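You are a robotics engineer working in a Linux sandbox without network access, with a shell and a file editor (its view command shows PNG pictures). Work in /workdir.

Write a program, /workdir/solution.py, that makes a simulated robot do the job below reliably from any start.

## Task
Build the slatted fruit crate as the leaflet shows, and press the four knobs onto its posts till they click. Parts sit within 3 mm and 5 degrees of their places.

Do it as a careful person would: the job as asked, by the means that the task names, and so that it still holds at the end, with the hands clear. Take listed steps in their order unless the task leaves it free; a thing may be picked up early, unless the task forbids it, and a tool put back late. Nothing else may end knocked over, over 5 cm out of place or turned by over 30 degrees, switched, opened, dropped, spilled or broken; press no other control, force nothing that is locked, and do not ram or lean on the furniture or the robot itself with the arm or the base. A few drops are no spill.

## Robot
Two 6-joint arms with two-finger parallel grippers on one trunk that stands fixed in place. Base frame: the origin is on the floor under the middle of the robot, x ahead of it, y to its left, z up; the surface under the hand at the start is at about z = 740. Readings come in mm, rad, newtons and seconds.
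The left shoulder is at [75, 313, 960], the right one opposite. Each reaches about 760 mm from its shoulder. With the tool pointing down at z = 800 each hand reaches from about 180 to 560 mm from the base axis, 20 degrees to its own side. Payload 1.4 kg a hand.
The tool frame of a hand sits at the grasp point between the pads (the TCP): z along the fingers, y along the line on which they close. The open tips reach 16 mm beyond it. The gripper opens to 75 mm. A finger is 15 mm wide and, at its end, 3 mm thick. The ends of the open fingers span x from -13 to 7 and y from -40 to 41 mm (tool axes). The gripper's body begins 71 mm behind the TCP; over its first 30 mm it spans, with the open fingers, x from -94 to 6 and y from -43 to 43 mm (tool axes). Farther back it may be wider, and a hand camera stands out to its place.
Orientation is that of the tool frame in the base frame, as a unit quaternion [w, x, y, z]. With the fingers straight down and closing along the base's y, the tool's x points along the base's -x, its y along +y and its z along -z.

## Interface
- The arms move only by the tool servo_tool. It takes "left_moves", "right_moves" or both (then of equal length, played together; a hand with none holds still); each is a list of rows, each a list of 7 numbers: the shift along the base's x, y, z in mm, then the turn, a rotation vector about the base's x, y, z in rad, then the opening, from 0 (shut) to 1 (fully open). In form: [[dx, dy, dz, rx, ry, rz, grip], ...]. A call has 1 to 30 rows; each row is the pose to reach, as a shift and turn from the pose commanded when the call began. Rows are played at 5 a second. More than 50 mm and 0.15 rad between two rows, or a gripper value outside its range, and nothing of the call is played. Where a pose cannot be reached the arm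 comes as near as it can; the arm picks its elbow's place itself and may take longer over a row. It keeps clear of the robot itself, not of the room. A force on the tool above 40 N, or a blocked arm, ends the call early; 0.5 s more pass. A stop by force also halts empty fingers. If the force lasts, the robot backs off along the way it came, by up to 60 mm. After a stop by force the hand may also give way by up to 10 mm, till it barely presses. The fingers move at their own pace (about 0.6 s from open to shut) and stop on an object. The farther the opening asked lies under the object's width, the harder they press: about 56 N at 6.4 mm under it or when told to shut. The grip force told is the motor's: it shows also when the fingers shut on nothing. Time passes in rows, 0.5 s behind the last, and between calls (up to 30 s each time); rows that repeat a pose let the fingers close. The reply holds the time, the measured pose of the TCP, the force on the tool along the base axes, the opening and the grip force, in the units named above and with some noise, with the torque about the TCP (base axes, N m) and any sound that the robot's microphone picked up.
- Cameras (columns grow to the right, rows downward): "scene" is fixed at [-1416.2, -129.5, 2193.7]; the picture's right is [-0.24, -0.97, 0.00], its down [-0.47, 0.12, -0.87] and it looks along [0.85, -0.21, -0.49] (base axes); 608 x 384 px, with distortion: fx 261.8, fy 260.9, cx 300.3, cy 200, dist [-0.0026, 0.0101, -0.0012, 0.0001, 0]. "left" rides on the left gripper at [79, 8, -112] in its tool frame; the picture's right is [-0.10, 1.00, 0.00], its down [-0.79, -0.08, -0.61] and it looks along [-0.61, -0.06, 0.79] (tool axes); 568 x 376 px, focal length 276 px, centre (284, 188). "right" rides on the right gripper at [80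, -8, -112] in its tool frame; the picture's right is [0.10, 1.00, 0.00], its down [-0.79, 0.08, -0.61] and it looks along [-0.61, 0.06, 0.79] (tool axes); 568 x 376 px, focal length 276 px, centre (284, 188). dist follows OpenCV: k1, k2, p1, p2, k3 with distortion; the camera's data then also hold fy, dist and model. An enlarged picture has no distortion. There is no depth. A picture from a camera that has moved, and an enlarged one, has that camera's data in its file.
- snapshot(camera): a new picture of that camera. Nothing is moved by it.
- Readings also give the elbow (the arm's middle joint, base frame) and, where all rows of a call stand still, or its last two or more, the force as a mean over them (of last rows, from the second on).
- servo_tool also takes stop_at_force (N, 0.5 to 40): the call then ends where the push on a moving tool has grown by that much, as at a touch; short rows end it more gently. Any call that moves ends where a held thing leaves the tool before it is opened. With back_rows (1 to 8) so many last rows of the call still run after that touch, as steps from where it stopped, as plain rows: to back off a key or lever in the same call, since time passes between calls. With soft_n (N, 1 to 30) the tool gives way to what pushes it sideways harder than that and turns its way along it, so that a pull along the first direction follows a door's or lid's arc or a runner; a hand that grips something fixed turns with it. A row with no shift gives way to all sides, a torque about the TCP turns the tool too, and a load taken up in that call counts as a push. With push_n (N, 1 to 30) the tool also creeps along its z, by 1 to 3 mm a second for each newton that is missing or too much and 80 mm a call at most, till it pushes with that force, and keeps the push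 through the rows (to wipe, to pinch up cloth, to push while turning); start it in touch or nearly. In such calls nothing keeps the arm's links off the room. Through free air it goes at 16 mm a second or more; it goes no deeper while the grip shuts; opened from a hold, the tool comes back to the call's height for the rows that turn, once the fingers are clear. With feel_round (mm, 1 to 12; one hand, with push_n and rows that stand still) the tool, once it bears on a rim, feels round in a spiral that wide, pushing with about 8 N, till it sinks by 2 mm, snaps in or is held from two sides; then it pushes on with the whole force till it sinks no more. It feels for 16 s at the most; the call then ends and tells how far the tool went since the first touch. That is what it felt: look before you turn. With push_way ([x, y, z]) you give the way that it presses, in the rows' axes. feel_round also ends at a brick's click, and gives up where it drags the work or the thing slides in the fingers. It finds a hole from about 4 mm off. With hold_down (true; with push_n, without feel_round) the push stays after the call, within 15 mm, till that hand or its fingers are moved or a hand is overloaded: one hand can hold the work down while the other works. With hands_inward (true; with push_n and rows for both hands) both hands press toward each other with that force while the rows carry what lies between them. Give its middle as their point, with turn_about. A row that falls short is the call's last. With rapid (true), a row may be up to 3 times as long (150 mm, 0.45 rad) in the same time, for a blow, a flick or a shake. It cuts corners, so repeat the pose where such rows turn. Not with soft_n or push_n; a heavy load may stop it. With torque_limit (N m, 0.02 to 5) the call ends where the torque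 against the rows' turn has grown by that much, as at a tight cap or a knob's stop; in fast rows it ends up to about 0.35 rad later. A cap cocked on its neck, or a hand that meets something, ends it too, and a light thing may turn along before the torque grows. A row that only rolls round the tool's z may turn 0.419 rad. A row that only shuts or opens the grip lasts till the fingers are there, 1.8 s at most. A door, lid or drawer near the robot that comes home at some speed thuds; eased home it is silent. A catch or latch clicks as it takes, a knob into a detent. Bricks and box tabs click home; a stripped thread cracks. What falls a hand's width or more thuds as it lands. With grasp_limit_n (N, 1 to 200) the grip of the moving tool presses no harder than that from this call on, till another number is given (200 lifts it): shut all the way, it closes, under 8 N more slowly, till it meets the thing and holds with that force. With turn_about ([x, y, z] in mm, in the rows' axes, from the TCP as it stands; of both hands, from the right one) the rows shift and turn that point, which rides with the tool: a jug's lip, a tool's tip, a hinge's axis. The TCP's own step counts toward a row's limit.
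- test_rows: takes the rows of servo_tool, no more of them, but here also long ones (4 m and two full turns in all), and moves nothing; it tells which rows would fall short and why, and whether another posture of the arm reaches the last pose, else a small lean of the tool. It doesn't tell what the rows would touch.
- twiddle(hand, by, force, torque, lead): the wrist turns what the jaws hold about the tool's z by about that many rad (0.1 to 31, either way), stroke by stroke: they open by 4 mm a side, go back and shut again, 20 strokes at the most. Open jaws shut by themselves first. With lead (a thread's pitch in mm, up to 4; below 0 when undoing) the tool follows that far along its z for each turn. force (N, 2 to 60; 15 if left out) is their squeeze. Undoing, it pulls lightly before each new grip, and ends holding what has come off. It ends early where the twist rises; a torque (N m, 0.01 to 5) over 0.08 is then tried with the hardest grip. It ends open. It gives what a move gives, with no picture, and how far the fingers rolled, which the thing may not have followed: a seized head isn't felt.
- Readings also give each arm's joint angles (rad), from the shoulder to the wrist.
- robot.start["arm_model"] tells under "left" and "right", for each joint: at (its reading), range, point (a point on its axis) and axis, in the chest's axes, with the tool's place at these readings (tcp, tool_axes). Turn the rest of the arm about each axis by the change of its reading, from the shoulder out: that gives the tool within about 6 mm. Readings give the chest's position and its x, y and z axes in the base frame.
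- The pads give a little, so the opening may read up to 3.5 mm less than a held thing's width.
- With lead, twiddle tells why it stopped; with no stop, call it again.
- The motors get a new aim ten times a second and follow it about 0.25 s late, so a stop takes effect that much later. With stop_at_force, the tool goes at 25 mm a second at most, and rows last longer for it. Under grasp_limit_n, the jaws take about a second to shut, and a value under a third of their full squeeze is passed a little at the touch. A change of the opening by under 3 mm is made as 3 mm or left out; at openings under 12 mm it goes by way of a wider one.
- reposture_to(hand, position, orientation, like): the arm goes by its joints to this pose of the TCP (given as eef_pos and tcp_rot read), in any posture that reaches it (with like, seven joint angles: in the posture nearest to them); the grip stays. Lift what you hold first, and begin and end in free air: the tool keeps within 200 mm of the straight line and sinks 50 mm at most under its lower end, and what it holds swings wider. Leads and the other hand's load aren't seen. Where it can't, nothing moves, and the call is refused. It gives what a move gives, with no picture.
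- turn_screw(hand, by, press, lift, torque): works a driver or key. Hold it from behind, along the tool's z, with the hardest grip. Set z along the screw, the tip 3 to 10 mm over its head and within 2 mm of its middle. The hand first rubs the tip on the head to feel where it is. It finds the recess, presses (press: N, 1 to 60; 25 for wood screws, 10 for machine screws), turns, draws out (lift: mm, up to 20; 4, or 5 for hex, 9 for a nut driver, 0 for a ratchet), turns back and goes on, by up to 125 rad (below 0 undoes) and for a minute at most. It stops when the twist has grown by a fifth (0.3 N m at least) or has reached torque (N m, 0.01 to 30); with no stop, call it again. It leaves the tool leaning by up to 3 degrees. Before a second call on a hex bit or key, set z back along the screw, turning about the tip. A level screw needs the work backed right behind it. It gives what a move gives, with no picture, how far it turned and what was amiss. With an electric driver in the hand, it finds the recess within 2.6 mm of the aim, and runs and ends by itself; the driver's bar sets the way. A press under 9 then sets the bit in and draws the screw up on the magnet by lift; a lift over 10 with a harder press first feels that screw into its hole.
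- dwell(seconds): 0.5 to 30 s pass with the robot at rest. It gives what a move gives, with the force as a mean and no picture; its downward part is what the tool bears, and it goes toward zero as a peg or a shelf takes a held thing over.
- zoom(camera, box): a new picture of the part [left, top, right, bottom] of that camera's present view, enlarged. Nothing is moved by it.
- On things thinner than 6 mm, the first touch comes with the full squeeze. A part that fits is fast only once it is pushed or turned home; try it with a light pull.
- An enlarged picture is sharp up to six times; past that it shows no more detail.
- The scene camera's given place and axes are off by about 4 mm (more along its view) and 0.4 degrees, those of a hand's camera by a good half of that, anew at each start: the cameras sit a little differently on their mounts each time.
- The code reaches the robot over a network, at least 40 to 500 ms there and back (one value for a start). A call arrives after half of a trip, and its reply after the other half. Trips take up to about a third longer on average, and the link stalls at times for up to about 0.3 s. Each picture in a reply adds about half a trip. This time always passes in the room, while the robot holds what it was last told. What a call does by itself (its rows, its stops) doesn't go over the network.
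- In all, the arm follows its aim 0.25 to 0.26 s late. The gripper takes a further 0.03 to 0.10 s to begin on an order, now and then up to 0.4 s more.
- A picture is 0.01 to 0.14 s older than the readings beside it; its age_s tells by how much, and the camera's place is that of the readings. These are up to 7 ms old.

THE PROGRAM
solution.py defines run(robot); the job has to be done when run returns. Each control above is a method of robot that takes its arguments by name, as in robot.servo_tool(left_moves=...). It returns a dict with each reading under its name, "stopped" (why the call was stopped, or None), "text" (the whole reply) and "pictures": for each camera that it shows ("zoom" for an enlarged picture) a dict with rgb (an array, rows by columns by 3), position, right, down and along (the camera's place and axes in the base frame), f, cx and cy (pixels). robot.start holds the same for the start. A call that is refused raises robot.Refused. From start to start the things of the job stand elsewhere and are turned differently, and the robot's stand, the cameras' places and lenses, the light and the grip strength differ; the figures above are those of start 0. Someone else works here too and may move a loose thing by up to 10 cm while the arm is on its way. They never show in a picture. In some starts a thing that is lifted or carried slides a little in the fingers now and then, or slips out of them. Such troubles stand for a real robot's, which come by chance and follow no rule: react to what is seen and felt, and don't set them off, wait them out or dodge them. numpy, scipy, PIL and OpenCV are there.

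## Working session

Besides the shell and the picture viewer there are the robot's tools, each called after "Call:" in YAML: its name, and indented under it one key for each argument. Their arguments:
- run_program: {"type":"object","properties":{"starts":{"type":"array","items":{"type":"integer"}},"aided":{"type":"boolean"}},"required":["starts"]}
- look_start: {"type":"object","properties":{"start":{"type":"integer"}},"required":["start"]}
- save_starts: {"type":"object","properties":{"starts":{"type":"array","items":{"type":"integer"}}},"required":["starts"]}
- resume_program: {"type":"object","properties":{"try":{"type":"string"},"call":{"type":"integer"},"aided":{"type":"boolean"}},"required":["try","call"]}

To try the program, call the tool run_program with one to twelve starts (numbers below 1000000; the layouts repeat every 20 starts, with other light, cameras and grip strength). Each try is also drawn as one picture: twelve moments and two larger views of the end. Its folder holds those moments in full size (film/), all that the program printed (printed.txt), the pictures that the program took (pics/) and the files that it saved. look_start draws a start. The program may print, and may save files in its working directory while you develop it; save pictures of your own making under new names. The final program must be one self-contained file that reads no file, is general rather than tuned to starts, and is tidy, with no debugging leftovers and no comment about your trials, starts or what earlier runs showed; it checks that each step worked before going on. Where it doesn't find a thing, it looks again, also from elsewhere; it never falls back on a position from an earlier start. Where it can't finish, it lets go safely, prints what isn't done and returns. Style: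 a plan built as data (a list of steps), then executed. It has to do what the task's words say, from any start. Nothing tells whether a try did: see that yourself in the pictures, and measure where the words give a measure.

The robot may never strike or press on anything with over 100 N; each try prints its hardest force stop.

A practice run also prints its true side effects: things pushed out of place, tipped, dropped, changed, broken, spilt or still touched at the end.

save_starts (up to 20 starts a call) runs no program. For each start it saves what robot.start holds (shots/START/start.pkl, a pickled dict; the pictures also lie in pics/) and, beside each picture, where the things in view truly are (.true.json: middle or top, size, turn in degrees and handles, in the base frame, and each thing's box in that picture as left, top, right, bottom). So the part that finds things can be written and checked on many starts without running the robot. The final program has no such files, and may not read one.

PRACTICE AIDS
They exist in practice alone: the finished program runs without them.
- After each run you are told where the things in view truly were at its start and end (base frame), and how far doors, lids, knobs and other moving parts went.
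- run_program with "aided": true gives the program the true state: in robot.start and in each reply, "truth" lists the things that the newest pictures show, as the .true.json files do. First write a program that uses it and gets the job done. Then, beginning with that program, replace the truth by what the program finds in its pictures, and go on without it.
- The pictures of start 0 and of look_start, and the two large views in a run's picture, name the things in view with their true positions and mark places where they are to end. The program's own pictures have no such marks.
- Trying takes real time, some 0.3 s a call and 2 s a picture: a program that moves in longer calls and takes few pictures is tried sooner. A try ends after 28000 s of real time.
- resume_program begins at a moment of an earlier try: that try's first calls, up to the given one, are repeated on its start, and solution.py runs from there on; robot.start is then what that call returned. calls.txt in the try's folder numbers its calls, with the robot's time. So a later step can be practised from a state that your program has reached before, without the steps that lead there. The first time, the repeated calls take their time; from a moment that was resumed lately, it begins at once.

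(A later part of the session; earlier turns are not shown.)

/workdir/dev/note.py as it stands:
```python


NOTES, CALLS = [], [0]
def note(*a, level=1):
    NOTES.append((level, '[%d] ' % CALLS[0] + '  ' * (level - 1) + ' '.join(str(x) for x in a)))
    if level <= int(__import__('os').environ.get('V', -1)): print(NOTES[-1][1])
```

Call:
run_program:
  starts: [500,503,505,507,508,509,513,515,516,517,518,519]

```text
start 500: the program ran to its end; ended at 868 s after 535 calls; force stops 0; side effects: none; picture: runs/019_start500/film.png
truly, at the start (base frame, mm): crate floor middle [594.0, 69.0, 809.0], turned -109.0 degrees; short plain slat middle [376.0, 378.0, 749.0], turned -95.0 degrees; short plain slat middle [555.0, 287.0, 749.0], turned 0.0 degrees; long plain slat middle [513.0, -297.0, 749.0], turned -1.0 degrees; long plain slat middle [488.0, -127.0, 749.0], turned 0.0 degrees; short plain slat middle [529.0, 341.0, 749.0], turned 3.0 degrees; short plain slat middle [559.0, 396.0, 749.0], turned 0.0 degrees; long red slat middle [481.0, -169.0, 749.0], turned 0.0 degrees; long red slat middle [509.0, -345.0, 749.0], turned 2.0 degrees; short plain slat middle [566.0, 481.0, 749.0], turned -1.0 degrees; short plain slat middle [565.0, 593.0, 749.0], turned 140.0 degrees; long green slat middle [417.0, -430.0, 749.0], turned -162.0 degrees; long green slat middle [486.0, -238.0, 749.0], turned 5.0 degrees; corner knob middle [360.0, 1.0, 752.0], turned 163.0 degrees; corner knob middle [313.0, 275.0, 752.0], turned -84.0 degrees; corner knob middle [430.0, 95.0, 752.0], turned 60.0 degrees
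truly, at the end (base frame, mm): crate floor middle [416.0, 101.0, 809.0], turned -106.0 degrees; short plain slat middle [447.0, 211.0, 801.0], turned -16.0 degrees; short plain slat middle [448.0, 211.0, 765.0], turned -16.0 degrees; long plain slat middle [493.0, 79.0, 783.0], turned 74.0 degrees; long plain slat middle [339.0, 122.0, 783.0], turned 74.0 degrees; short plain slat middle [384.0, -9.0, 765.0], turned -16.0 degrees; short plain slat middle [384.0, -9.0, 801.0], turned -16.0 degrees; long red slat middle [493.0, 78.0, 819.0], turned 74.0 degrees; long red slat middle [339.0, 122.0, 819.0], turned 74.0 degrees; short plain slat middle [447.0, 211.0, 837.0], turned -16.0 degrees; short plain slat middle [385.0, -9.0, 837.0], turned 164.0 degrees; long green slat middle [340.0, 123.0, 855.0], turned -106.0 degrees; long green slat middle [492.0, 78.0, 855.0], turned 74.0 degrees; corner knob middle [461.0, -32.0, 877.0], turned 147.0 degrees; corner knob middle [525.0, 189.0, 877.0], turned 107.0 degrees; corner knob middle [371.0, 233.0, 877.0], turned 99.0 degrees
The crate is built.
calls 535 cpu 134 sim 868

start 503: the program ran to its end; ended at 861 s after 701 calls; force stops 0; side effects: none; picture: runs/019_start503/film.png
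truly, at the start (base frame, mm): crate floor middle [437.0, -171.0, 809.0], turned 10.0 degrees; short plain slat middle [329.0, 8.0, 749.0], turned -13.0 degrees; short plain slat middle [410.0, 71.0, 749.0], turned 0.0 degrees; long plain slat middle [494.0, -500.0, 749.0], turned -180.0 degrees; long plain slat middle [498.0, -339.0, 749.0], turned 10.0 degrees; short plain slat middle [333.0, 136.0, 749.0], turned -4.0 degrees; short plain slat middle [338.0, 198.0, 749.0], turned -1.0 degrees; long red slat middle [210.0, -293.0, 749.0], turned -99.0 degrees; long red slat middle [352.0, -562.0, 749.0], turned -10.0 degrees; short plain slat middle [435.0, 252.0, 749.0], turned -1.0 degrees; short plain slat middle [286.0, 363.0, 749.0], turned -27.0 degrees; long green slat middle [495.0, -431.0, 749.0], turned -170.0 degrees; corner knob middle [251.0, -110.0, 752.0], turned 97.0 degrees; corner knob middle [278.0, 73.0, 752.0], turned 3.0 degrees; corner knob middle [490.0, 401.0, 752.0], turned 83.0 degrees; corner knob middle [204.0, 267.0, 752.0], turned -55.0 degrees
truly, at the end (base frame, mm): crate floor middle [421.0, -160.0, 809.0], turned -8.0 degrees; short plain slat middle [535.0, -177.0, 765.0], turned 82.0 degrees; short plain slat middle [535.0, -177.0, 801.0], turned 82.0 degrees; long plain slat middle [433.0, -81.0, 783.0], turned 172.0 degrees; long plain slat middle [410.0, -239.0, 783.0], turned -8.0 degrees; short plain slat middle [534.0, -177.0, 837.0], turned 82.0 degrees; short plain slat middle [307.0, -144.0, 765.0], turned -98.0 degrees; long red slat middle [433.0, -81.0, 819.0], turned -8.0 degrees; long red slat middle [410.0, -240.0, 819.0], turned -8.0 degrees; short plain slat middle [306.0, -143.0, 801.0], turned -98.0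 degrees; short plain slat middle [306.0, -144.0, 837.0], turned -98.0 degrees; long green slat middle [432.0, -81.0, 855.0], turned -8.0 degrees; long green slat middle [409.0, -239.0, 855.0], turned 172.0 degrees; corner knob middle [523.0, -255.0, 877.0], turned 79.0 degrees; corner knob middle [546.0, -97.0, 877.0], turned -56.0 degrees; corner knob middle [296.0, -223.0, 877.0], turned 4.0 degrees
The crate is built.
calls 701 cpu 151 sim 861

start 505: the program ran to its end; ended at 958 s after 602 calls; force stops 0; side effects: none; picture: runs/019_start505/film.png
truly, at the start (base frame, mm): crate floor middle [603.0, -78.0, 809.0], turned -7.0 degrees; short plain slat middle [396.0, -82.0, 749.0], turned -65.0 degrees; short plain slat middle [476.0, 128.0, 749.0], turned 5.0 degrees; long plain slat middle [514.0, -440.0, 749.0], turned -3.0 degrees; long plain slat middle [587.0, -269.0, 749.0], turned -10.0 degrees; short plain slat middle [604.0, 469.0, 749.0], turned -8.0 degrees; short plain slat middle [558.0, 287.0, 749.0], turned 176.0 degrees; long red slat middle [628.0, -635.0, 749.0], turned 14.0 degrees; long red slat middle [534.0, -495.0, 749.0], turned 1.0 degrees; short plain slat middle [586.0, 212.0, 749.0], turned -10.0 degrees; short plain slat middle [439.0, 355.0, 749.0], turned -179.0 degrees; long green slat middle [507.0, -552.0, 749.0], turned -2.0 degrees; long green slat middle [501.0, -344.0, 749.0], turned -4.0 degrees; corner knob middle [366.0, -266.0, 752.0], turned -161.0 degrees; corner knob middle [684.0, 81.0, 752.0], turned -107.0 degrees; corner knob middle [422.0, 42.0, 752.0], turned -143.0 degrees
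truly, at the end (base frame, mm): crate floor middle [463.0, -16.0, 809.0], turned 62.0 degrees; short plain slat middle [409.0, -117.0, 765.0], turned -28.0 degrees; short plain slat middle [517.0, 86.0, 765.0], turned -28.0 degrees; long plain slat middle [392.0, 22.0, 783.0], turned 62.0 degrees; long plain slat middle [533.0, -53.0, 783.0], turned 62.0 degrees; short plain slat middle [408.0, -117.0, 837.0], turned -28.0 degrees; short plain slat middle [408.0, -116.0, 801.0], turned 152.0 degrees; long red slat middle [393.0, 22.0, 819.0], turned 62.0 degrees; long red slat middle [533.0, -54.0, 819.0], turned 62.0 degrees; short plain slat middle [518.0, 86.0, 801.0], turned -28.0 degrees; short plain slat middle [517.0, 85.0, 837.0], turned 152.0 degrees; long green slat middle [392.0, 22.0, 855.0], turned 62.0 degrees; long green slat middle [534.0, -54.0, 855.0], turned 62.0 degrees; corner knob middle [447.0, 123.0, 877.0], turned -119.0 degrees; corner knob middle [338.0, -79.0, 877.0], turned -140.0 degrees; corner knob middle [479.0, -155.0, 877.0], turned -144.0 degrees
The crate is built.
calls 602 cpu 154 sim 958

start 507: the program ran to its end; ended at 1017 s after 667 calls; force stops 0; side effects: none; picture: runs/019_start507/film.png
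truly, at the start (base frame, mm): crate floor middle [477.0, -198.0, 809.0], turned 176.0 degrees; short plain slat middle [526.0, -6.0, 749.0], turned 174.0 degrees; short plain slat middle [544.0, 67.0, 749.0], turned -8.0 degrees; long plain slat middle [483.0, -496.0, 749.0], turned -3.0 degrees; long plain slat middle [447.0, -336.0, 749.0], turned -2.0 degrees; short plain slat middle [579.0, 137.0, 749.0], turned -8.0 degrees; short plain slat middle [548.0, 192.0, 749.0], turned 1.0 degrees; long red slat middle [528.0, -391.0, 749.0], turned 0.0 degrees; long red slat middle [470.0, -546.0, 749.0], turned 0.0 degrees; short plain slat middle [546.0, 243.0, 749.0], turned 1.0 degrees; short plain slat middle [415.0, 316.0, 749.0], turned 1.0 degrees; long green slat middle [569.0, -610.0, 749.0], turned -177.0 degrees; long green slat middle [488.0, -439.0, 749.0], turned 2.0 degrees; corner knob middle [331.0, 236.0, 752.0], turned -100.0 degrees; corner knob middle [639.0, 372.0, 752.0], turned -49.0 degrees; corner knob middle [405.0, 84.0, 752.0], turned -11.0 degrees
truly, at the end (base frame, mm): crate floor middle [424.0, -97.0, 809.0], turned -143.0 degrees; short plain slat middle [516.0, -29.0, 765.0], turned 127.0 degrees; short plain slat middle [333.0, -166.0, 837.0], turned -53.0 degrees; long plain slat middle [377.0, -33.0, 783.0], turned 37.0 degrees; long plain slat middle [472.0, -161.0, 783.0], turned 37.0 degrees; short plain slat middle [332.0, -166.0, 765.0], turned -53.0 degrees; short plain slat middle [516.0, -29.0, 801.0], turned -53.0 degrees; long red slat middle [473.0, -161.0, 819.0], turned 37.0 degrees; long red slat middle [377.0, -33.0, 819.0], turned 37.0 degrees; short plain slat middle [333.0, -166.0, 801.0], turned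 -53.0 degrees; short plain slat middle [516.0, -29.0, 837.0], turned -53.0 degrees; long green slat middle [376.0, -34.0, 855.0], turned -143.0 degrees; long green slat middle [472.0, -162.0, 855.0], turned 37.0 degrees; corner knob middle [468.0, 36.0, 877.0], turned -119.0 degrees; corner knob middle [284.0, -102.0, 877.0], turned -117.0 degrees; corner knob middle [564.0, -92.0, 877.0], turned -37.0 degrees
The crate is built.
calls 667 cpu 160 sim 1017

start 508: the program ran to its end; ended at 726 s after 539 calls; force stops 0; side effects: none; picture: runs/019_start508/film.png
truly, at the start (base frame, mm): crate floor middle [556.0, 114.0, 809.0], turned 110.0 degrees; short plain slat middle [347.0, 221.0, 749.0], turned -91.0 degrees; short plain slat middle [496.0, 325.0, 749.0], turned -7.0 degrees; long plain slat middle [464.0, -245.0, 749.0], turned 1.0 degrees; long plain slat middle [457.0, -69.0, 749.0], turned 0.0 degrees; short plain slat middle [495.0, 390.0, 749.0], turned 2.0 degrees; short plain slat middle [505.0, 442.0, 749.0], turned 0.0 degrees; long red slat middle [435.0, -141.0, 749.0], turned -3.0 degrees; long red slat middle [453.0, -332.0, 749.0], turned -7.0 degrees; short plain slat middle [515.0, 506.0, 749.0], turned -12.0 degrees; short plain slat middle [500.0, 634.0, 749.0], turned 147.0 degrees; long green slat middle [459.0, -447.0, 749.0], turned 164.0 degrees; long green slat middle [470.0, -188.0, 749.0], turned 0.0 degrees; corner knob middle [322.0, -21.0, 752.0], turned -144.0 degrees; corner knob middle [368.0, 33.0, 752.0], turned 138.0 degrees; corner knob middle [314.0, 88.0, 752.0], turned 13.0 degrees
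truly, at the end (base frame, mm): crate floor middle [409.0, 142.0, 809.0], turned 71.0 degrees; short plain slat middle [371.0, 34.0, 801.0], turned 161.0 degrees; short plain slat middle [448.0, 252.0, 765.0], turned -19.0 degrees; long plain slat middle [485.0, 116.0, 783.0], turned 71.0 degrees; long plain slat middle [334.0, 169.0, 783.0], turned 71.0 degrees; short plain slat middle [371.0, 34.0, 765.0], turned -20.0 degrees; short plain slat middle [446.0, 251.0, 801.0], turned -19.0 degrees; long red slat middle [334.0, 169.0, 819.0], turned 71.0 degrees; long red slat middle [485.0, 116.0, 819.0], turned 71.0 degrees; short plain slat middle [446.0, 250.0, 837.0], turned -19.0 degrees; short plain slat middle [372.0, 34.0, 837.0], turned 161.0 degrees; long green slat middle [334.0, 168.0, 855.0], turned -109.0 degrees; long green slat middle [484.0, 116.0, 855.0], turned 71.0 degrees; corner knob middle [523.0, 225.0, 877.0], turned -150.0 degrees; corner knob middle [296.0, 60.0, 877.0], turned 157.0 degrees; corner knob middle [371.0, 277.0, 877.0], turned -21.0 degrees
The crate is built.
calls 539 cpu 119 sim 726

start 509: the program ran to its end; ended at 813 s after 586 calls; force stops 0; side effects: none; picture: runs/019_start509/film.png
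truly, at the start (base frame, mm): crate floor middle [543.0, -109.0, 809.0], turned -99.0 degrees; short plain slat middle [390.0, -93.0, 749.0], turned 81.0 degrees; short plain slat middle [564.0, 110.0, 749.0], turned -24.0 degrees; long plain slat middle [530.0, -428.0, 749.0], turned 180.0 degrees; long plain slat middle [520.0, -280.0, 749.0], turned 0.0 degrees; short plain slat middle [553.0, 194.0, 749.0], turned 4.0 degrees; short plain slat middle [577.0, 248.0, 749.0], turned 1.0 degrees; long red slat middle [494.0, -334.0, 749.0], turned -4.0 degrees; long red slat middle [670.0, -524.0, 749.0], turned -6.0 degrees; short plain slat middle [580.0, 298.0, 749.0], turned 5.0 degrees; short plain slat middle [555.0, 350.0, 749.0], turned 0.0 degrees; long green slat middle [629.0, -616.0, 749.0], turned -179.0 degrees; long green slat middle [520.0, -388.0, 749.0], turned 0.0 degrees; corner knob middle [415.0, 385.0, 752.0], turned 26.0 degrees; corner knob middle [399.0, 104.0, 752.0], turned -147.0 degrees; corner knob middle [593.0, 412.0, 752.0], turned -109.0 degrees
truly, at the end (base frame, mm): crate floor middle [458.0, -81.0, 809.0], turned -129.0 degrees; short plain slat middle [530.0, 8.0, 801.0], turned 141.0 degrees; short plain slat middle [530.0, 9.0, 765.0], turned -39.0 degrees; long plain slat middle [396.0, -32.0, 783.0], turned -129.0 degrees; long plain slat middle [520.0, -132.0, 783.0], turned 51.0 degrees; short plain slat middle [386.0, -170.0, 765.0], turned -38.0 degrees; short plain slat middle [386.0, -170.0, 801.0], turned -39.0 degrees; long red slat middle [520.0, -132.0, 819.0], turned 51.0 degrees; long red slat middle [395.0, -32.0, 819.0], turned 51.0 degrees; short plain slat middle [530.0, 8.0, 837.0], turned -39.0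 degrees; short plain slat middle [386.0, -170.0, 837.0], turned -39.0 degrees; long green slat middle [395.0, -31.0, 855.0], turned -128.0 degrees; long green slat middle [520.0, -132.0, 855.0], turned 51.0 degrees; corner knob middle [467.0, 58.0, 877.0], turned -112.0 degrees; corner knob middle [592.0, -42.0, 877.0], turned -170.0 degrees; corner knob middle [323.0, -121.0, 877.0], turned 180.0 degrees
The crate is built.
calls 586 cpu 129 sim 812

start 513: the program ran to its end; ended at 909 s after 610 calls; force stops 0; side effects: none; picture: runs/019_start513/film.png
truly, at the start (base frame, mm): crate floor middle [514.0, -181.0, 809.0], turned -1.0 degrees; short plain slat middle [550.0, -43.0, 749.0], turned -5.0 degrees; short plain slat middle [503.0, 32.0, 749.0], turned 172.0 degrees; long plain slat middle [545.0, -537.0, 749.0], turned 4.0 degrees; long plain slat middle [547.0, -332.0, 749.0], turned -8.0 degrees; short plain slat middle [533.0, 94.0, 749.0], turned 5.0 degrees; short plain slat middle [535.0, 172.0, 749.0], turned 8.0 degrees; long red slat middle [563.0, -412.0, 749.0], turned 3.0 degrees; long red slat middle [536.0, -599.0, 749.0], turned -3.0 degrees; short plain slat middle [349.0, 249.0, 749.0], turned 83.0 degrees; short plain slat middle [624.0, 266.0, 749.0], turned -177.0 degrees; long green slat middle [533.0, -714.0, 749.0], turned 9.0 degrees; long green slat middle [517.0, -472.0, 749.0], turned 4.0 degrees; corner knob middle [351.0, -2.0, 752.0], turned -145.0 degrees; corner knob middle [409.0, 307.0, 752.0], turned 96.0 degrees; corner knob middle [629.0, 323.0, 752.0], turned 53.0 degrees
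truly, at the end (base frame, mm): crate floor middle [421.0, -95.0, 809.0], turned -83.0 degrees; short plain slat middle [436.0, -209.0, 765.0], turned 7.0 degrees; short plain slat middle [406.0, 19.0, 801.0], turned -173.0 degrees; long plain slat middle [341.0, -106.0, 783.0], turned 97.0 degrees; long plain slat middle [501.0, -86.0, 783.0], turned 97.0 degrees; short plain slat middle [435.0, -209.0, 801.0], turned 8.0 degrees; short plain slat middle [407.0, 20.0, 765.0], turned 7.0 degrees; long red slat middle [501.0, -85.0, 819.0], turned 97.0 degrees; long red slat middle [342.0, -106.0, 819.0], turned 97.0 degrees; short plain slat middle [436.0, -209.0, 837.0], turned 7.0 degrees; short plain slat middle [406.0, 19.0, 837.0], turned -173.0 degrees; long green slat middle [342.0, -106.0, 855.0], turned 97.0 degrees; long green slat middle [501.0, -86.0, 855.0], turned 97.0 degrees; corner knob middle [515.0, -199.0, 877.0], turned -62.0 degrees; corner knob middle [356.0, -219.0, 877.0], turned 35.0 degrees; corner knob middle [327.0, 9.0, 877.0], turned 4.0 degrees
The crate is built.
calls 610 cpu 130 sim 909

start 515: the program ran to its end; ended at 749 s after 529 calls; force stops 0; side effects: none; picture: runs/019_start515/film.png
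truly, at the start (base frame, mm): crate floor middle [427.0, -190.0, 809.0], turned 3.0 degrees; short plain slat middle [530.0, 22.0, 749.0], turned -2.0 degrees; short plain slat middle [461.0, 76.0, 749.0], turned 4.0 degrees; long plain slat middle [487.0, -490.0, 749.0], turned 0.0 degrees; long plain slat middle [505.0, -335.0, 749.0], turned -4.0 degrees; short plain slat middle [324.0, 201.0, 749.0], turned 88.0 degrees; short plain slat middle [548.0, 151.0, 749.0], turned 12.0 degrees; long red slat middle [470.0, -384.0, 749.0], turned 0.0 degrees; long red slat middle [581.0, -575.0, 749.0], turned -14.0 degrees; short plain slat middle [531.0, 225.0, 749.0], turned -6.0 degrees; short plain slat middle [544.0, 384.0, 749.0], turned 141.0 degrees; long green slat middle [447.0, -709.0, 749.0], turned 178.0 degrees; long green slat middle [505.0, -434.0, 749.0], turned -3.0 degrees; corner knob middle [550.0, -47.0, 752.0], turned -86.0 degrees; corner knob middle [354.0, -50.0, 752.0], turned -121.0 degrees; corner knob middle [288.0, -33.0, 752.0], turned -35.0 degrees
truly, at the end (base frame, mm): crate floor middle [403.0, -208.0, 809.0], turned -2.0 degrees; short plain slat middle [517.0, -211.0, 801.0], turned 88.0 degrees; short plain slat middle [517.0, -211.0, 765.0], turned 88.0 degrees; long plain slat middle [400.0, -288.0, 783.0], turned -2.0 degrees; long plain slat middle [406.0, -128.0, 783.0], turned -2.0 degrees; short plain slat middle [517.0, -211.0, 837.0], turned 89.0 degrees; short plain slat middle [288.0, -204.0, 765.0], turned -91.0 degrees; long red slat middle [401.0, -287.0, 819.0], turned -2.0 degrees; long red slat middle [404.0, -128.0, 819.0], turned -2.0 degrees; short plain slat middle [288.0, -204.0, 801.0], turned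 -92.0 degrees; short plain slat middle [288.0, -204.0, 837.0], turned 88.0 degrees; long green slat middle [404.0, -128.0, 855.0], turned 178.0 degrees; long green slat middle [400.0, -287.0, 855.0], turned -2.0 degrees; corner knob middle [290.0, -124.0, 877.0], turned -54.0 degrees; corner knob middle [520.0, -131.0, 877.0], turned -118.0 degrees; corner knob middle [515.0, -291.0, 877.0], turned 10.0 degrees
The crate is built.
calls 529 cpu 128 sim 749

start 516: the program ran to its end; ended at 920 s after 619 calls; force stops 0; side effects: none; picture: runs/019_start516/film.png
truly, at the start (base frame, mm): crate floor middle [449.0, -182.0, 809.0], turned 14.0 degrees; short plain slat middle [496.0, 68.0, 749.0], turned 9.0 degrees; short plain slat middle [462.0, -24.0, 749.0], turned -2.0 degrees; long plain slat middle [468.0, -490.0, 749.0], turned 5.0 degrees; long plain slat middle [463.0, -337.0, 749.0], turned -2.0 degrees; short plain slat middle [532.0, 135.0, 749.0], turned -1.0 degrees; short plain slat middle [513.0, 190.0, 749.0], turned -5.0 degrees; long red slat middle [409.0, -384.0, 749.0], turned 0.0 degrees; long red slat middle [470.0, -546.0, 749.0], turned 0.0 degrees; short plain slat middle [533.0, 245.0, 749.0], turned -1.0 degrees; short plain slat middle [391.0, 318.0, 749.0], turned -164.0 degrees; long green slat middle [433.0, -648.0, 749.0], turned 27.0 degrees; long green slat middle [458.0, -433.0, 749.0], turned -2.0 degrees; corner knob middle [331.0, 217.0, 752.0], turned -170.0 degrees; corner knob middle [340.0, 55.0, 752.0], turned 95.0 degrees; corner knob middle [620.0, 8.0, 752.0], turned -23.0 degrees
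truly, at the end (base frame, mm): crate floor middle [443.0, -98.0, 809.0], turned 44.0 degrees; short plain slat middle [360.0, -179.0, 837.0], turned -46.0 degrees; short plain slat middle [525.0, -19.0, 765.0], turned -46.0 degrees; long plain slat middle [389.0, -41.0, 783.0], turned 44.0 degrees; long plain slat middle [499.0, -155.0, 783.0], turned 44.0 degrees; short plain slat middle [361.0, -179.0, 765.0], turned -46.0 degrees; short plain slat middle [526.0, -19.0, 801.0], turned -46.0 degrees; long red slat middle [388.0, -41.0, 819.0], turned 44.0 degrees; long red slat middle [500.0, -156.0, 819.0], turned 44.0 degrees; short plain slat middle [361.0, -178.0, 801.0], turned -46.0 degrees; short plain slat middle [527.0, -19.0, 837.0], turned 134.0 degrees; long green slat middle [499.0, -156.0, 855.0], turned 44.0 degrees; long green slat middle [388.0, -41.0, 855.0], turned 44.0 degrees; corner knob middle [416.0, -236.0, 877.0], turned 136.0 degrees; corner knob middle [305.0, -120.0, 877.0], turned -55.0 degrees
The crate is built.
calls 619 cpu 161 sim 920

start 517: the program ran to its end; ended at 806 s after 586 calls; force stops 0; side effects: none; picture: runs/019_start517/film.png
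truly, at the start (base frame, mm): crate floor middle [534.0, 45.0, 809.0], turned -90.0 degrees; short plain slat middle [537.0, 301.0, 749.0], turned 22.0 degrees; short plain slat middle [345.0, 183.0, 749.0], turned 94.0 degrees; long plain slat middle [502.0, -299.0, 749.0], turned -5.0 degrees; long plain slat middle [496.0, -134.0, 749.0], turned 4.0 degrees; short plain slat middle [411.0, 304.0, 749.0], turned 88.0 degrees; short plain slat middle [562.0, 397.0, 749.0], turned 6.0 degrees; long red slat middle [537.0, -193.0, 749.0], turned 1.0 degrees; long red slat middle [606.0, -370.0, 749.0], turned 179.0 degrees; short plain slat middle [522.0, 455.0, 749.0], turned -2.0 degrees; short plain slat middle [606.0, 587.0, 749.0], turned 130.0 degrees; long green slat middle [466.0, -483.0, 749.0], turned -174.0 degrees; long green slat middle [545.0, -237.0, 749.0], turned 0.0 degrees; corner knob middle [501.0, 525.0, 752.0], turned 33.0 degrees; corner knob middle [392.0, 54.0, 752.0], turned -92.0 degrees; corner knob middle [370.0, 463.0, 752.0], turned 51.0 degrees
truly, at the end (base frame, mm): crate floor middle [483.0, 65.0, 809.0], turned -124.0 degrees; short plain slat middle [419.0, -30.0, 765.0], turned -34.0 degrees; short plain slat middle [547.0, 160.0, 765.0], turned 146.0 degrees; long plain slat middle [417.0, 109.0, 783.0], turned 56.0 degrees; long plain slat middle [549.0, 20.0, 783.0], turned 56.0 degrees; short plain slat middle [547.0, 159.0, 801.0], turned -34.0 degrees; short plain slat middle [419.0, -30.0, 801.0], turned -34.0 degrees; long red slat middle [550.0, 21.0, 819.0], turned 56.0 degrees; long red slat middle [418.0, 110.0, 819.0], turned -124.0 degrees; short plain slat middle [548.0, 160.0, 837.0], turned -34.0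 degrees; short plain slat middle [419.0, -30.0, 837.0], turned 146.0 degrees; long green slat middle [417.0, 109.0, 855.0], turned -124.0 degrees; long green slat middle [549.0, 21.0, 855.0], turned 56.0 degrees; corner knob middle [352.0, 15.0, 877.0], turned -38.0 degrees; corner knob middle [614.0, 115.0, 877.0], turned -98.0 degrees; corner knob middle [485.0, -75.0, 877.0], turned -19.0 degrees
The crate is built.
calls 586 cpu 134 sim 806

start 518: the program ran to its end; ended at 661 s after 486 calls; force stops 0; side effects: none; picture: runs/019_start518/film.png
truly, at the start (base frame, mm): crate floor middle [547.0, -186.0, 809.0], turned 169.0 degrees; short plain slat middle [502.0, 38.0, 749.0], turned 2.0 degrees; short plain slat middle [504.0, -8.0, 749.0], turned 179.0 degrees; long plain slat middle [584.0, -482.0, 749.0], turned -2.0 degrees; long plain slat middle [455.0, -332.0, 749.0], turned 0.0 degrees; short plain slat middle [484.0, 140.0, 749.0], turned -1.0 degrees; short plain slat middle [559.0, 234.0, 749.0], turned -17.0 degrees; long red slat middle [456.0, -395.0, 749.0], turned -1.0 degrees; long red slat middle [468.0, -552.0, 749.0], turned 2.0 degrees; short plain slat middle [597.0, 366.0, 749.0], turned 168.0 degrees; short plain slat middle [364.0, 388.0, 749.0], turned 172.0 degrees; long green slat middle [436.0, -655.0, 749.0], turned -151.0 degrees; long green slat middle [470.0, -438.0, 749.0], turned 0.0 degrees; corner knob middle [300.0, 31.0, 752.0], turned 47.0 degrees; corner knob middle [304.0, 126.0, 752.0], turned 16.0 degrees; corner knob middle [301.0, -47.0, 752.0], turned -18.0 degrees
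truly, at the end (base frame, mm): crate floor middle [406.0, -194.0, 809.0], turned 179.0 degrees; short plain slat middle [521.0, -198.0, 801.0], turned 89.0 degrees; short plain slat middle [521.0, -198.0, 765.0], turned -91.0 degrees; long plain slat middle [409.0, -114.0, 783.0], turned -1.0 degrees; long plain slat middle [404.0, -274.0, 783.0], turned -1.0 degrees; short plain slat middle [292.0, -192.0, 765.0], turned -91.0 degrees; short plain slat middle [292.0, -191.0, 801.0], turned -92.0 degrees; long red slat middle [404.0, -275.0, 819.0], turned -1.0 degrees; long red slat middle [408.0, -115.0, 819.0], turned -1.0 degrees; short plain slat middle [291.0, -192.0, 837.0], turned 89.0 degrees; short plain slat middle [521.0, -196.0, 837.0], turned 89.0 degrees; long green slat middle [409.0, -115.0, 855.0], turned 179.0 degrees; long green slat middle [404.0, -274.0, 855.0], turned -1.0 degrees; corner knob middle [523.0, -117.0, 877.0], turned 14.0 degrees; corner knob middle [519.0, -277.0, 877.0], turned -42.0 degrees; corner knob middle [289.0, -272.0, 877.0], turned -57.0 degrees
The crate is built.
calls 486 cpu 103 sim 661

start 519: the program ran to its end; ended at 809 s after 529 calls; force stops 0; side effects: none; picture: runs/019_start519/film.png
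truly, at the start (base frame, mm): crate floor middle [590.0, -118.0, 809.0], turned 170.0 degrees; short plain slat middle [482.0, 71.0, 749.0], turned -1.0 degrees; short plain slat middle [396.0, 209.0, 749.0], turned 90.0 degrees; long plain slat middle [502.0, -440.0, 749.0], turned 1.0 degrees; long plain slat middle [475.0, -289.0, 749.0], turned 1.0 degrees; short plain slat middle [554.0, 217.0, 749.0], turned -62.0 degrees; short plain slat middle [344.0, 260.0, 749.0], turned -97.0 degrees; long red slat middle [493.0, -347.0, 749.0], turned 0.0 degrees; long red slat middle [508.0, -518.0, 749.0], turned 14.0 degrees; short plain slat middle [529.0, 463.0, 749.0], turned -150.0 degrees; short plain slat middle [541.0, 371.0, 749.0], turned -1.0 degrees; long green slat middle [543.0, -635.0, 749.0], turned -19.0 degrees; long green slat middle [509.0, -394.0, 749.0], turned -1.0 degrees; corner knob middle [372.0, -155.0, 752.0], turned -54.0 degrees; corner knob middle [404.0, -18.0, 752.0], turned -42.0 degrees; corner knob middle [461.0, 204.0, 752.0], turned 1.0 degrees
truly, at the end (base frame, mm): crate floor middle [464.0, -124.0, 809.0], turned 158.0 degrees; short plain slat middle [571.0, -167.0, 765.0], turned 69.0 degrees; short plain slat middle [570.0, -166.0, 801.0], turned 68.0 degrees; long plain slat middle [494.0, -51.0, 783.0], turned -22.0 degrees; long plain slat middle [435.0, -199.0, 783.0], turned -22.0 degrees; short plain slat middle [357.0, -81.0, 765.0], turned -112.0 degrees; short plain slat middle [571.0, -166.0, 837.0], turned -112.0 degrees; long red slat middle [434.0, -199.0, 819.0], turned -22.0 degrees; long red slat middle [494.0, -51.0, 819.0], turned -22.0 degrees; short plain slat middle [357.0, -81.0, 837.0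], turned 68.0 degrees; short plain slat middle [357.0, -81.0, 801.0], turned -112.0 degrees; long green slat middle [493.0, -50.0, 855.0], turned -22.0 degrees; long green slat middle [434.0, -199.0, 855.0], turned -22.0 degrees; corner knob middle [541.0, -241.0, 877.0], turned -27.0 degrees; corner knob middle [387.0, -7.0, 877.0], turned 53.0 degrees; corner knob middle [328.0, -156.0, 877.0], turned -45.0 degrees
The crate is built.
calls 529 cpu 118 sim 809
```

```bash
cd /workdir && for d in runs/019_*; do echo "== $d snaps $(grep -c 'pressed True' $d/notes.txt) amiss $(grep -c amiss $d/notes.txt) gone $(grep -c gone $d/notes.txt) glimpse $(grep -c glimpse $d/notes.txt)"; grep -h "FAIL\|lost at\|pushed home\|stance\|route \|push \|stopped: [^N]\|pressed False\|thud" $d/notes.txt | cut -c1-170; done
```

```text
== runs/019_start500 snaps 4 amiss 7 gone 12 glimpse 2
[263] FAIL two long red slats: the long red slat is no longer where it was
== runs/019_start503 snaps 4 amiss 1 gone 4 glimpse 0
[314] FAIL two long red slats: something lies too near the long red slat
[326] FAIL two long red slats: something lies too near the long red slat
[338] FAIL two long red slats: something lies too near the long red slat
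[350] FAIL two long red slats: something lies too near the long red slat
[362] FAIL two long red slats: something lies too near the long red slat
[374] FAIL two long red slats: something lies too near the long red slat
[386] FAIL two long red slats: something lies too near the long red slat
== runs/019_start505 snaps 4 amiss 7 gone 17 glimpse 1
[72] FAIL bring the floor within reach: the short plain slat is no longer where it was
== runs/019_start507 snaps 4 amiss 3 gone 8 glimpse 0
[350] stopped: stopped in row 5 (right hand): the held thing left the tool; the commanded pose is now the measured one []
[350] lost at [ 465. -546.  885.]
[350] FAIL two long red slats: the long red slat slipped out of the fingers
[514] FAIL two long green slats: the long green slat would not go onto the posts
== runs/019_start508 snaps 4 amiss 1 gone 4 glimpse 0
[482] FAIL four knobs: the arm does not get to the knob
== runs/019_start509 snaps 4 amiss 2 gone 8 glimpse 0
[307] FAIL two long red slats: the long red slat would not go onto the posts
== runs/019_start513 snaps 4 amiss 1 gone 4 glimpse 0
[434] stopped: stopped in row 4 (right hand): the held thing left the tool; the commanded pose is now the measured one []
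[434] lost at [ 523. -721.  779.]
[434] FAIL two long green slats: the long green slat slipped out of the fingers
== runs/019_start515 snaps 4 amiss 5 gone 10 glimpse 2
[90] FAIL bring the floor within reach: the crate is no longer where it was
== runs/019_start516 snaps 4 amiss 10 gone 8 glimpse 0
== runs/019_start517 snaps 4 amiss 5 gone 10 glimpse 1
[158] pressed False [ 0.2 -0.4 23.8] [  5.4   0.5 -13.5]
[160] pushed home short plain slat -0.2 False
== runs/019_start518 snaps 4 amiss 0 gone 3 glimpse 0
== runs/019_start519 snaps 4 amiss 3 gone 7 glimpse 0
```

View /workdir/runs/019_start516/film.png

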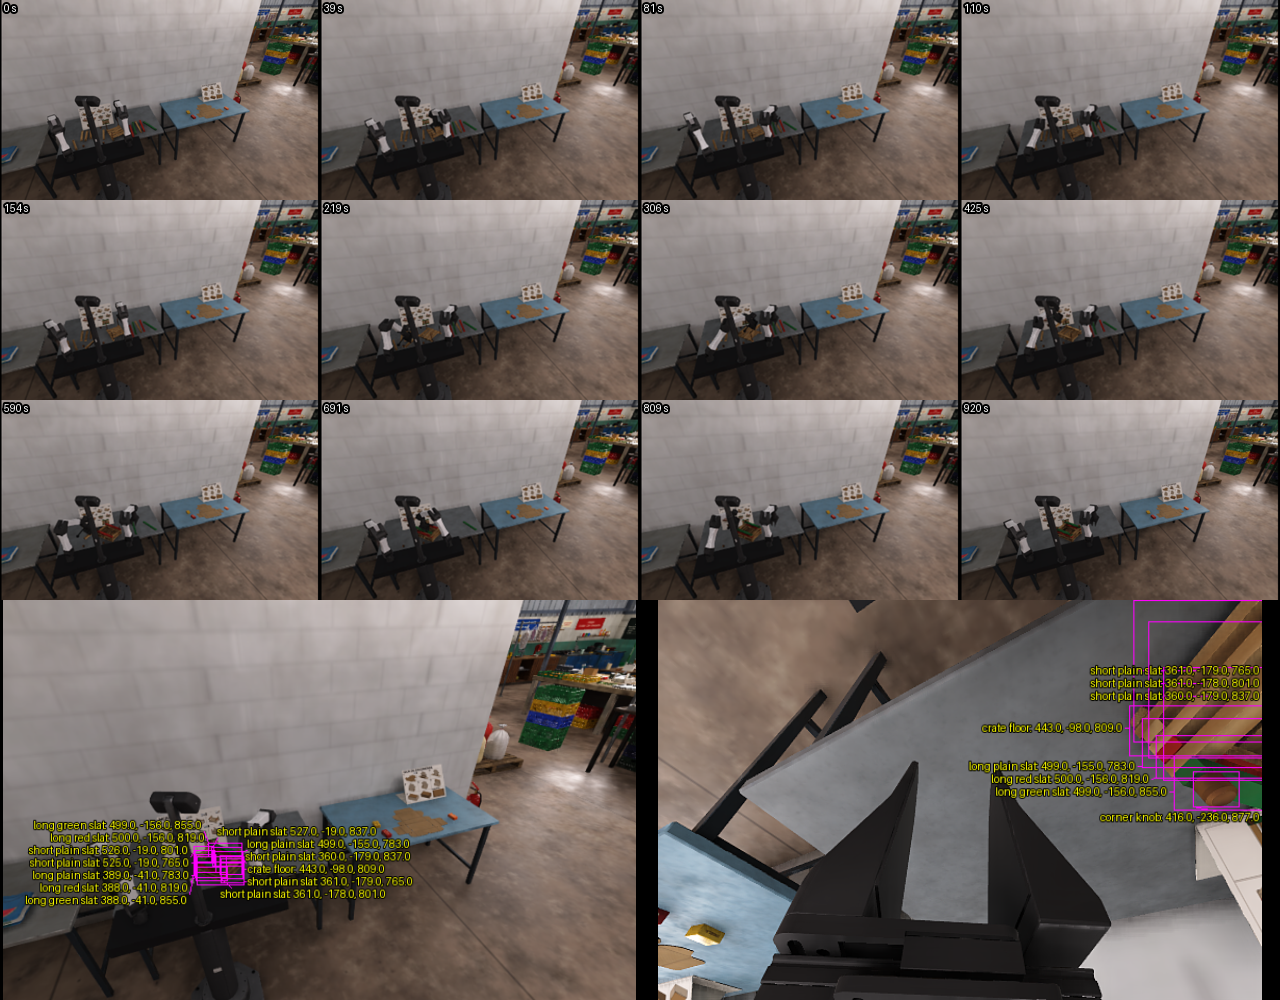

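```bash
cd /workdir && awk -F'[][]' '$2>=296 && $2<=410' runs/019_start503/notes.txt | cut -c1-160 | grep -v "odds" | head -90
```

```text
[299]   look r [-0.4 -0.2 -0.2] c94 l100 l100 l84 l100
[303]   look r [-0.3 -0.  -0.8] c85 l99 l100 l87 l91
[303] take right long red slat [ 250. -452.  749.] hold [-73.   0.  10.] 0.0
[306]   look r [ 0.  -0.8 -0.1] c76 l98 l100 l100 l100 s92 s74
[308]   look r [-0. -0.  0.] c78 l95 l100 l100 l96 s92 s74
[310]   look r [-0. -0.  0.] c81 l98 l100 l100 l97 s92 s74
[312]   look r [-0. -0.  0.] c81 l98 l100 l100 l100 s93 s74
[314]   look r [-0. -0.  0.] c82 l98 l100 l100 l100 s93 s74
[314] FAIL two long red slats: something lies too near the long red slat
[316] take right long red slat [ 250. -452.  749.] hold [-65.   0.  12.] 0.3
[318]   look r [0. 0. 0.] c78 l98 l100 l100 l100 s93 s74
[320]   look r [-0.  0.  0.] c80 l98 l100 l100 l100 s94 s74
[322]   look r [-0. -0.  0.] c80 l98 l100 l100 l100 s93 s74
[324]   look r [-0. -0.  0.] c77 l98 l100 l100 l100 s94 s74
[326]   look r [-0. -0.  0.] c78 l98 l100 l100 l96 s93 s74
[326] FAIL two long red slats: something lies too near the long red slat
[328] take right long red slat [ 250. -452.  749.] hold [-47.   0.  12.] 0.6
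[330]   look r [ 0.  0. -0.] c80 l98 l99 l100 l96 s89 s74
[332]   look r [-0.  0.  0.] c77 l98 l100 l100 l93 s93 s74
[334]   look r [ 0. -0.  0.] c80 l98 l100 l100 l96 s93 s74
[336]   look r [-0. -0.  0.] c79 l98 l100 l100 l96 s93 s74
[338]   look r [ 0. -0.  0.] c78 l98 l100 l100 l93 s92 s74
[338] FAIL two long red slats: something lies too near the long red slat
[340] take right long red slat [ 250. -452.  749.] hold [-46.   0.  10.] 0.0
[342]   look r [ 0.  0. -0.] c77 l98 l99 l100 l100 s92 s74
[344]   look r [0. 0. 0.] c77 l96 l100 l100 l100 s93 s74
[346]   look r [-0.  0.  0.] c80 l96 l99 l100 l96 s92 s74
[348]   look r [-0. -0.  0.] c78 l98 l99 l100 l93 s92 s74
[350]   look r [ 0.  0. -0.] c81 l98 l99 l100 l96 s92 s75
[350] FAIL two long red slats: something lies too near the long red slat
[352] take right long red slat [ 250. -452.  749.] hold [-102.    0.   10.] 0.0
[354]   look r [-0. -0.  0.] c80 l98 l99 l100 l100 s92 s75
[356]   look r [-0.  0. -0.] c80 l98 l97 l100 l93 s93 s75
[358]   look r [0. 0. 0.] c82 l98 l100 l100 l100 s93 s75
[360]   look r [-0.  0.  0.] c79 l98 l99 l100 l96 s92 s75
[362]   look r [ 0. -0.  0.] c78 l98 l97 l100 l93 s93 s75
[362] FAIL two long red slats: something lies too near the long red slat
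[364] take right long red slat [ 250. -452.  749.] hold [-102.    0.   12.] 0.2
[366]   look r [ 0.  0. -0.] c76 l97 l99 l100 l93 s93 s75
[368]   look r [-0.  0.  0.] c78 l96 l100 l100 l97 s92 s75
[370]   look r [-0.  0.  0.] c79 l95 l97 l100 l96 s92 s75
[372]   look r [0. 0. 0.] c79 l98 l100 l100 l96 s92 s75
[374]   look r [-0.  0.  0.] c80 l98 l97 l100 l93 s92 s75
[374] FAIL two long red slats: something lies too near the long red slat
[376] take right long red slat [ 250. -452.  749.] hold [-28.   0.  12.] 0.2
[378]   look r [-0. -0. -0.] c79 l98 l99 l100 l93 s92 s75
[380]   look r [0. 0. 0.] c80 l98 l96 l100 l96 s94 s75
[382]   look r [-0. -0.  0.] c78 l98 l100 l100 l91 s94 s75
[384]   look r [0. 0. 0.] c79 l98 l97 l100 l93 s93 s75
[386]   look r [-0. -0.  0.] c78 l98 l97 l100 l93 s92 s75
[386] FAIL two long red slats: something lies too near the long red slat
[388] take right long red slat [ 250. -452.  749.] hold [-65.   0.  11.] -0.4
[390]   look r [-0.  0.  0.] c80 l98 l99 l100 l93 s89 s75
[392]   look r [ 0.4  0.  -0.5] l93 l100
[394]   look r [ 0.7  0.3 -0.6] l98 l98
[394]   at long red slat [-0.6  0.7 -0.7] [-0.2 -0.   0. ]
[397]   look r [-0.2 -0.2  1.8] l95 l62
[397] set down long red slat [ 260. -470.  749.] -90.0
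[399]   look r [-0.9  0.1  1.1] l99 l64
[403]   look r [-1.  -0.3 -0.8] l97 l100
[403] take right long red slat [ 260. -470.  749.] hold [-65.   0.  12.] 0.3
[405]   look r [-1.4  0.4  1.3] l97 l93 l99
[407]   look r [-1.2  0.3  1.1] l100 l95 l92
[409]   look r [-0.5  1.   1.4] l100 l90
[409]   at long red slat [0.5 0.1 0.5] [ 0.1 -0.1  0. ]
```

```bash
cd /workdir && awk -F'[][]' '$2>=470 && $2<=520' runs/019_start507/notes.txt | cut -c1-160 | grep -v "odds"; echo; awk -F'[][]' '$2>=265 && $2<=310' runs/019_start509/notes.txt | cut -c1-160 | grep -v "odds"; cat dev/fitshow.py
```

```text
[472]   look r [-0.  0.  0.] l94
[476]   look r [-2.4  0.2  1.2] c81 l94 l99 l100 s90 s87 k100 k100 k100
[478]   look r [-1.1 -0.6  0.3] c81 l93 l99 l100 s100 s86 s98 k100 k100 k100
[478]   line up [-1.4 -0.1  4.2 -1.4  1.5  5.1]
[480]   look r [-0.2  0.   0.5] c80 l95 l98 l100 s100 s90 s97 k100 k100 k100
[480]   line up [-1.4  0.1  4.1 -1.4  0.3  5.1]
[482]   look r [-0.2 -0.2 -0.1] c82 l95 l99 l100 s100 s91 s97 k100 k100 k100
[482]   line up [1.  0.2 3.6 1.  0.4 3.6]
[484]   look r [-0.2 -0.7  0.8] c78 l91 l98 l100 s100 s95 s87 s98 k100 k100 k100
[484] entered [ -0.5   0.8  -1.    0.5  -0.9 -22. ] [-1.  -2.1  9. ] None
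[486]   look r [-1.2 -0.7  0.4] c84 l92 l99 l100 s100 s87 s90 k100 k100
[488]   look r [-0.9 -1.4  0.6] c79 l94 l99 l100 s100 s87 s98 k100 k100
[488]   line up [1.3 1.  4.4 1.3 0.8 3. ]
[490]   look r [-0.2 -0.2  0.1] c79 l93 l99 l100 s100 s85 s97 k100 k99
[490]   line up [ 1.1  0.5  4.1  1.1 -0.1  3. ]
[492]   look r [ 0.1 -0.3  0.2] c75 l94 l99 l100 s100 s89 s97 k100 k100
[492]   line up [-0.6 -0.3  4.8 -0.6  0.2  5.2]
[494]   look r [-0.4 -0.8  1. ] c79 l97 l96 l100 s100 s84 s97 k100 k100
[494] entered [ -0.6  -0.2  -0.8  -0.   -0.6 -16.5] [-3.  -2.8 15.8] None
[496]   look r [-1.1 -0.6 -0.2] c80 l96 l99 l100 s98 s84 s98 k100 k100
[498]   look r [-1.2 -1.   0.5] c73 l96 l96 l100 s98 s84 s99 k100 k100
[498]   line up [ 1.9 -0.   5.7  1.9 -0.7  4.9]
[500]   look r [-0.1 -0.2  0.2] c73 l98 l96 l100 s98 s84 s99 k95 k100
[500]   line up [ 1.  -0.1  5.2  1.  -0.6  4.8]
[502]   look r [-0.1 -0.  -0. ] c73 l98 l98 l100 s98 s85 s99 k100 k100
[502]   line up [ 0.4 -0.2  4.7  0.4 -0.7  4.3]
[504]   look r [-1.2 -1.1  0.9] c75 l98 l95 l100 s98 s80 s97 k100 k100
[504] entered [-1.3  0.3 -0.9 -1.2 -0.5 -6.3] [-4.4 -3.4 15.4] None
[506]   look r [-0.7 -1.1 -0.1] c74 l98 l97 l100 s100 s85 s98 k100 k100
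[508]   look r [-0.8 -1.5  0. ] c75 l98 l97 l99 s100 s81 s98 k100 k100 k100
[508]   line up [0.9 0.5 5.1 0.9 1.7 3.9]
[510]   look r [-0.3 -0.4 -0.2] c80 l98 l97 l100 s98 s81 s98 k100 k99 k100
[510]   line up [ 0.5 -0.1  3.7  0.5  0.7  3.4]
[512]   look r [-0.7 -1.2  0.4] c76 l88 l96 l97 s100 s79 s94 k100 k100 k100
[512] entered [-1.5  1.6 -1.3 -1.5 -0.  -6. ] [-4.9 -3.5 13.2] None
[514]   look r [-0.4 -2.  -1.3] c78 l89 l98 l99 s98 s85 s99 k95 k100 k91
[514] FAIL two long green slats: the long green slat would not go onto the posts
[515] set down long green slat [490. 200. 749.] 30.0
[519]   look r [-0.1 -2.4 -1.9] l91

[267]   look r [-2.7  1.2 -0.8] l40 l100 l99
[271]   look r [-1.9 -0.1  1.9] c84 l97 l96 s88 s74 k100 k100 k100
[273]   look r [-1.2 -0.3  0.9] c85 l99 l97 s88 s75 s91 k100 k100 k92
[273]   line up [-1.8 -0.8  1.7 -1.8 -1.7  1. ]
[275]   look r [-0.1 -0.3  0.7] c87 l99 l98 s89 s86 k100 k100 k91
[275]   line up [-0.6 -0.5  3.6 -0.6 -0.3  3.4]
[277]   look r [-0.2 -0.8  1.8] c83 l99 l96 s95 s84 s92 k100 k100 k100
[277] entered [  0.2  -0.1   0.1  -0.9   0.5 -22.2] [-2.1 -0.8  9.2] None
[279]   look r [-1.8 -0.5 -2.2] c56 l97 l95 s58 s86 s94 k100 k100 k100
[281] amiss {knob: array([100.27,   0.33])}
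[281] gone {knob: array([110.38,   0.41])}
[281]   found knob [359. 160. 752.] 90.0 [0. 1. 0.]
[281]   look r [ 7.6 -2.   2.3] c85 l99 l96 s92 s82 s95 k100 k100 k95
[281]   line up [ 6.5 -9.3 10.   6.4 -3.3  7.8]
[283]   look r [ 3.7 -1.3  1.8] c83 l99 l96 s93 s85 s81 s92 k97 k100 k95
[283]   line up [ 1.2 -4.  10.   1.2 -3.8 10.1]
[285]   look r [ 1.3 -0.5  1.5] c82 l99 l96 s93 s79 s100 k98 k100 k94
[285]   line up [ 0.2 -1.6  7.5  0.2 -1.3  7.3]
[287]   look r [0.6 0.3 0.6] c81 l99 l97 s94 s79 s100 k97 k90 k100
[287]   line up [-0.4 -0.3  6.2 -0.4  0.1  5.8]
[289]   look r [ 0.7 -0.8  1.9] c82 l96 l98 s94 s73 s100 k95 k100 k100
[289] entered [ -0.    2.7 -11.   -0.    2.2 -11.3] [ 0.1 -0.3  1.5] None
[291]   look r [ 0.8 -0.6  1.5] c82 l99 l97 s92 s84 s100 k97 k91 k100
[293]   look r [0.6 0.1 0.8] c81 l99 l97 s91 s77 s100 k94 k95 k100
[293]   line up [-0.5  0.8  5.5 -0.5  1.6  4.8]
[295]   look r [ 0.4 -0.5  0.7] c82 l99 l97 s92 s91 s100 k94 k100 k95
[295]   line up [-0.8  0.7  4.3 -0.8 -0.6  5. ]
[297]   look r [ 0.2 -0.7  1.9] c79 l99 l100 s97 s77 s100 k95 k100 k100
[297] entered [ -0.1   0.4   0.7  -1.    0.9 -20.1] [-1.9 -2.1 14.2] None
[299]   look r [ 0.4 -0.4  0.8] c82 l99 l100 s93 s73 s100 k96 k94 k100
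[301]   look r [ 0.7 -1.1  1.8] c82 l98 l99 s93 s84 s87 s100 k95 k95
[301]   line up [-2.3 -0.6  4.5 -2.3 -0.1  2.3]
[303]   look r [ 0.1 -0.4  0.4] c81 l98 l99 s93 s85 s88 s100 k97 k94 k100
[303]   line up [-0.1 -0.4  4.6 -0.1 -0.   4. ]
[305]   look r [ 0.4 -2.1  0.2] c85 l97 l100 s87 s78 s86 s97 k95 k95
[305] entered [ 1.3 -4.2 -0.9  1.3 -0.8 -5.2] [-3.7 -3.7 16.4] None
[307]   look r [-0.2  0.4 -0.6] c82 l98 l100 s90 s67 s75 s100 k97 k75
[307] FAIL two long red slats: the long red slat would not go onto the posts
[308] set down long red slat [ 580. -220.  749.] 45.0
"""usage: fitshow.py RUN:call ... ; the fit (without forgetting) drawn on the pictures"""
exec(open('/workdir/dev/lib.py').read()); exec(open('/workdir/dev/note.py').read()); import os
def one(a):
    d,i=a.split(':'); i=int(i); W,arm,pic,rgb=state(d,i); W.trace=None; sup=W.fit(arm,pic); print(a,fmt(sup))
    im=draw_trace(rgb,W.trace,float(os.environ.get('S',1.25))); cv2.putText(im,a[-7:],(5,25),0,0.8,(255,255,255),2); return im
from multiprocessing import Pool
ims=Pool(2).map(one,sys.argv[1:],1)
tile(ims,'/workdir/dev/t.png',2 if len(ims)<7 else 3)
```

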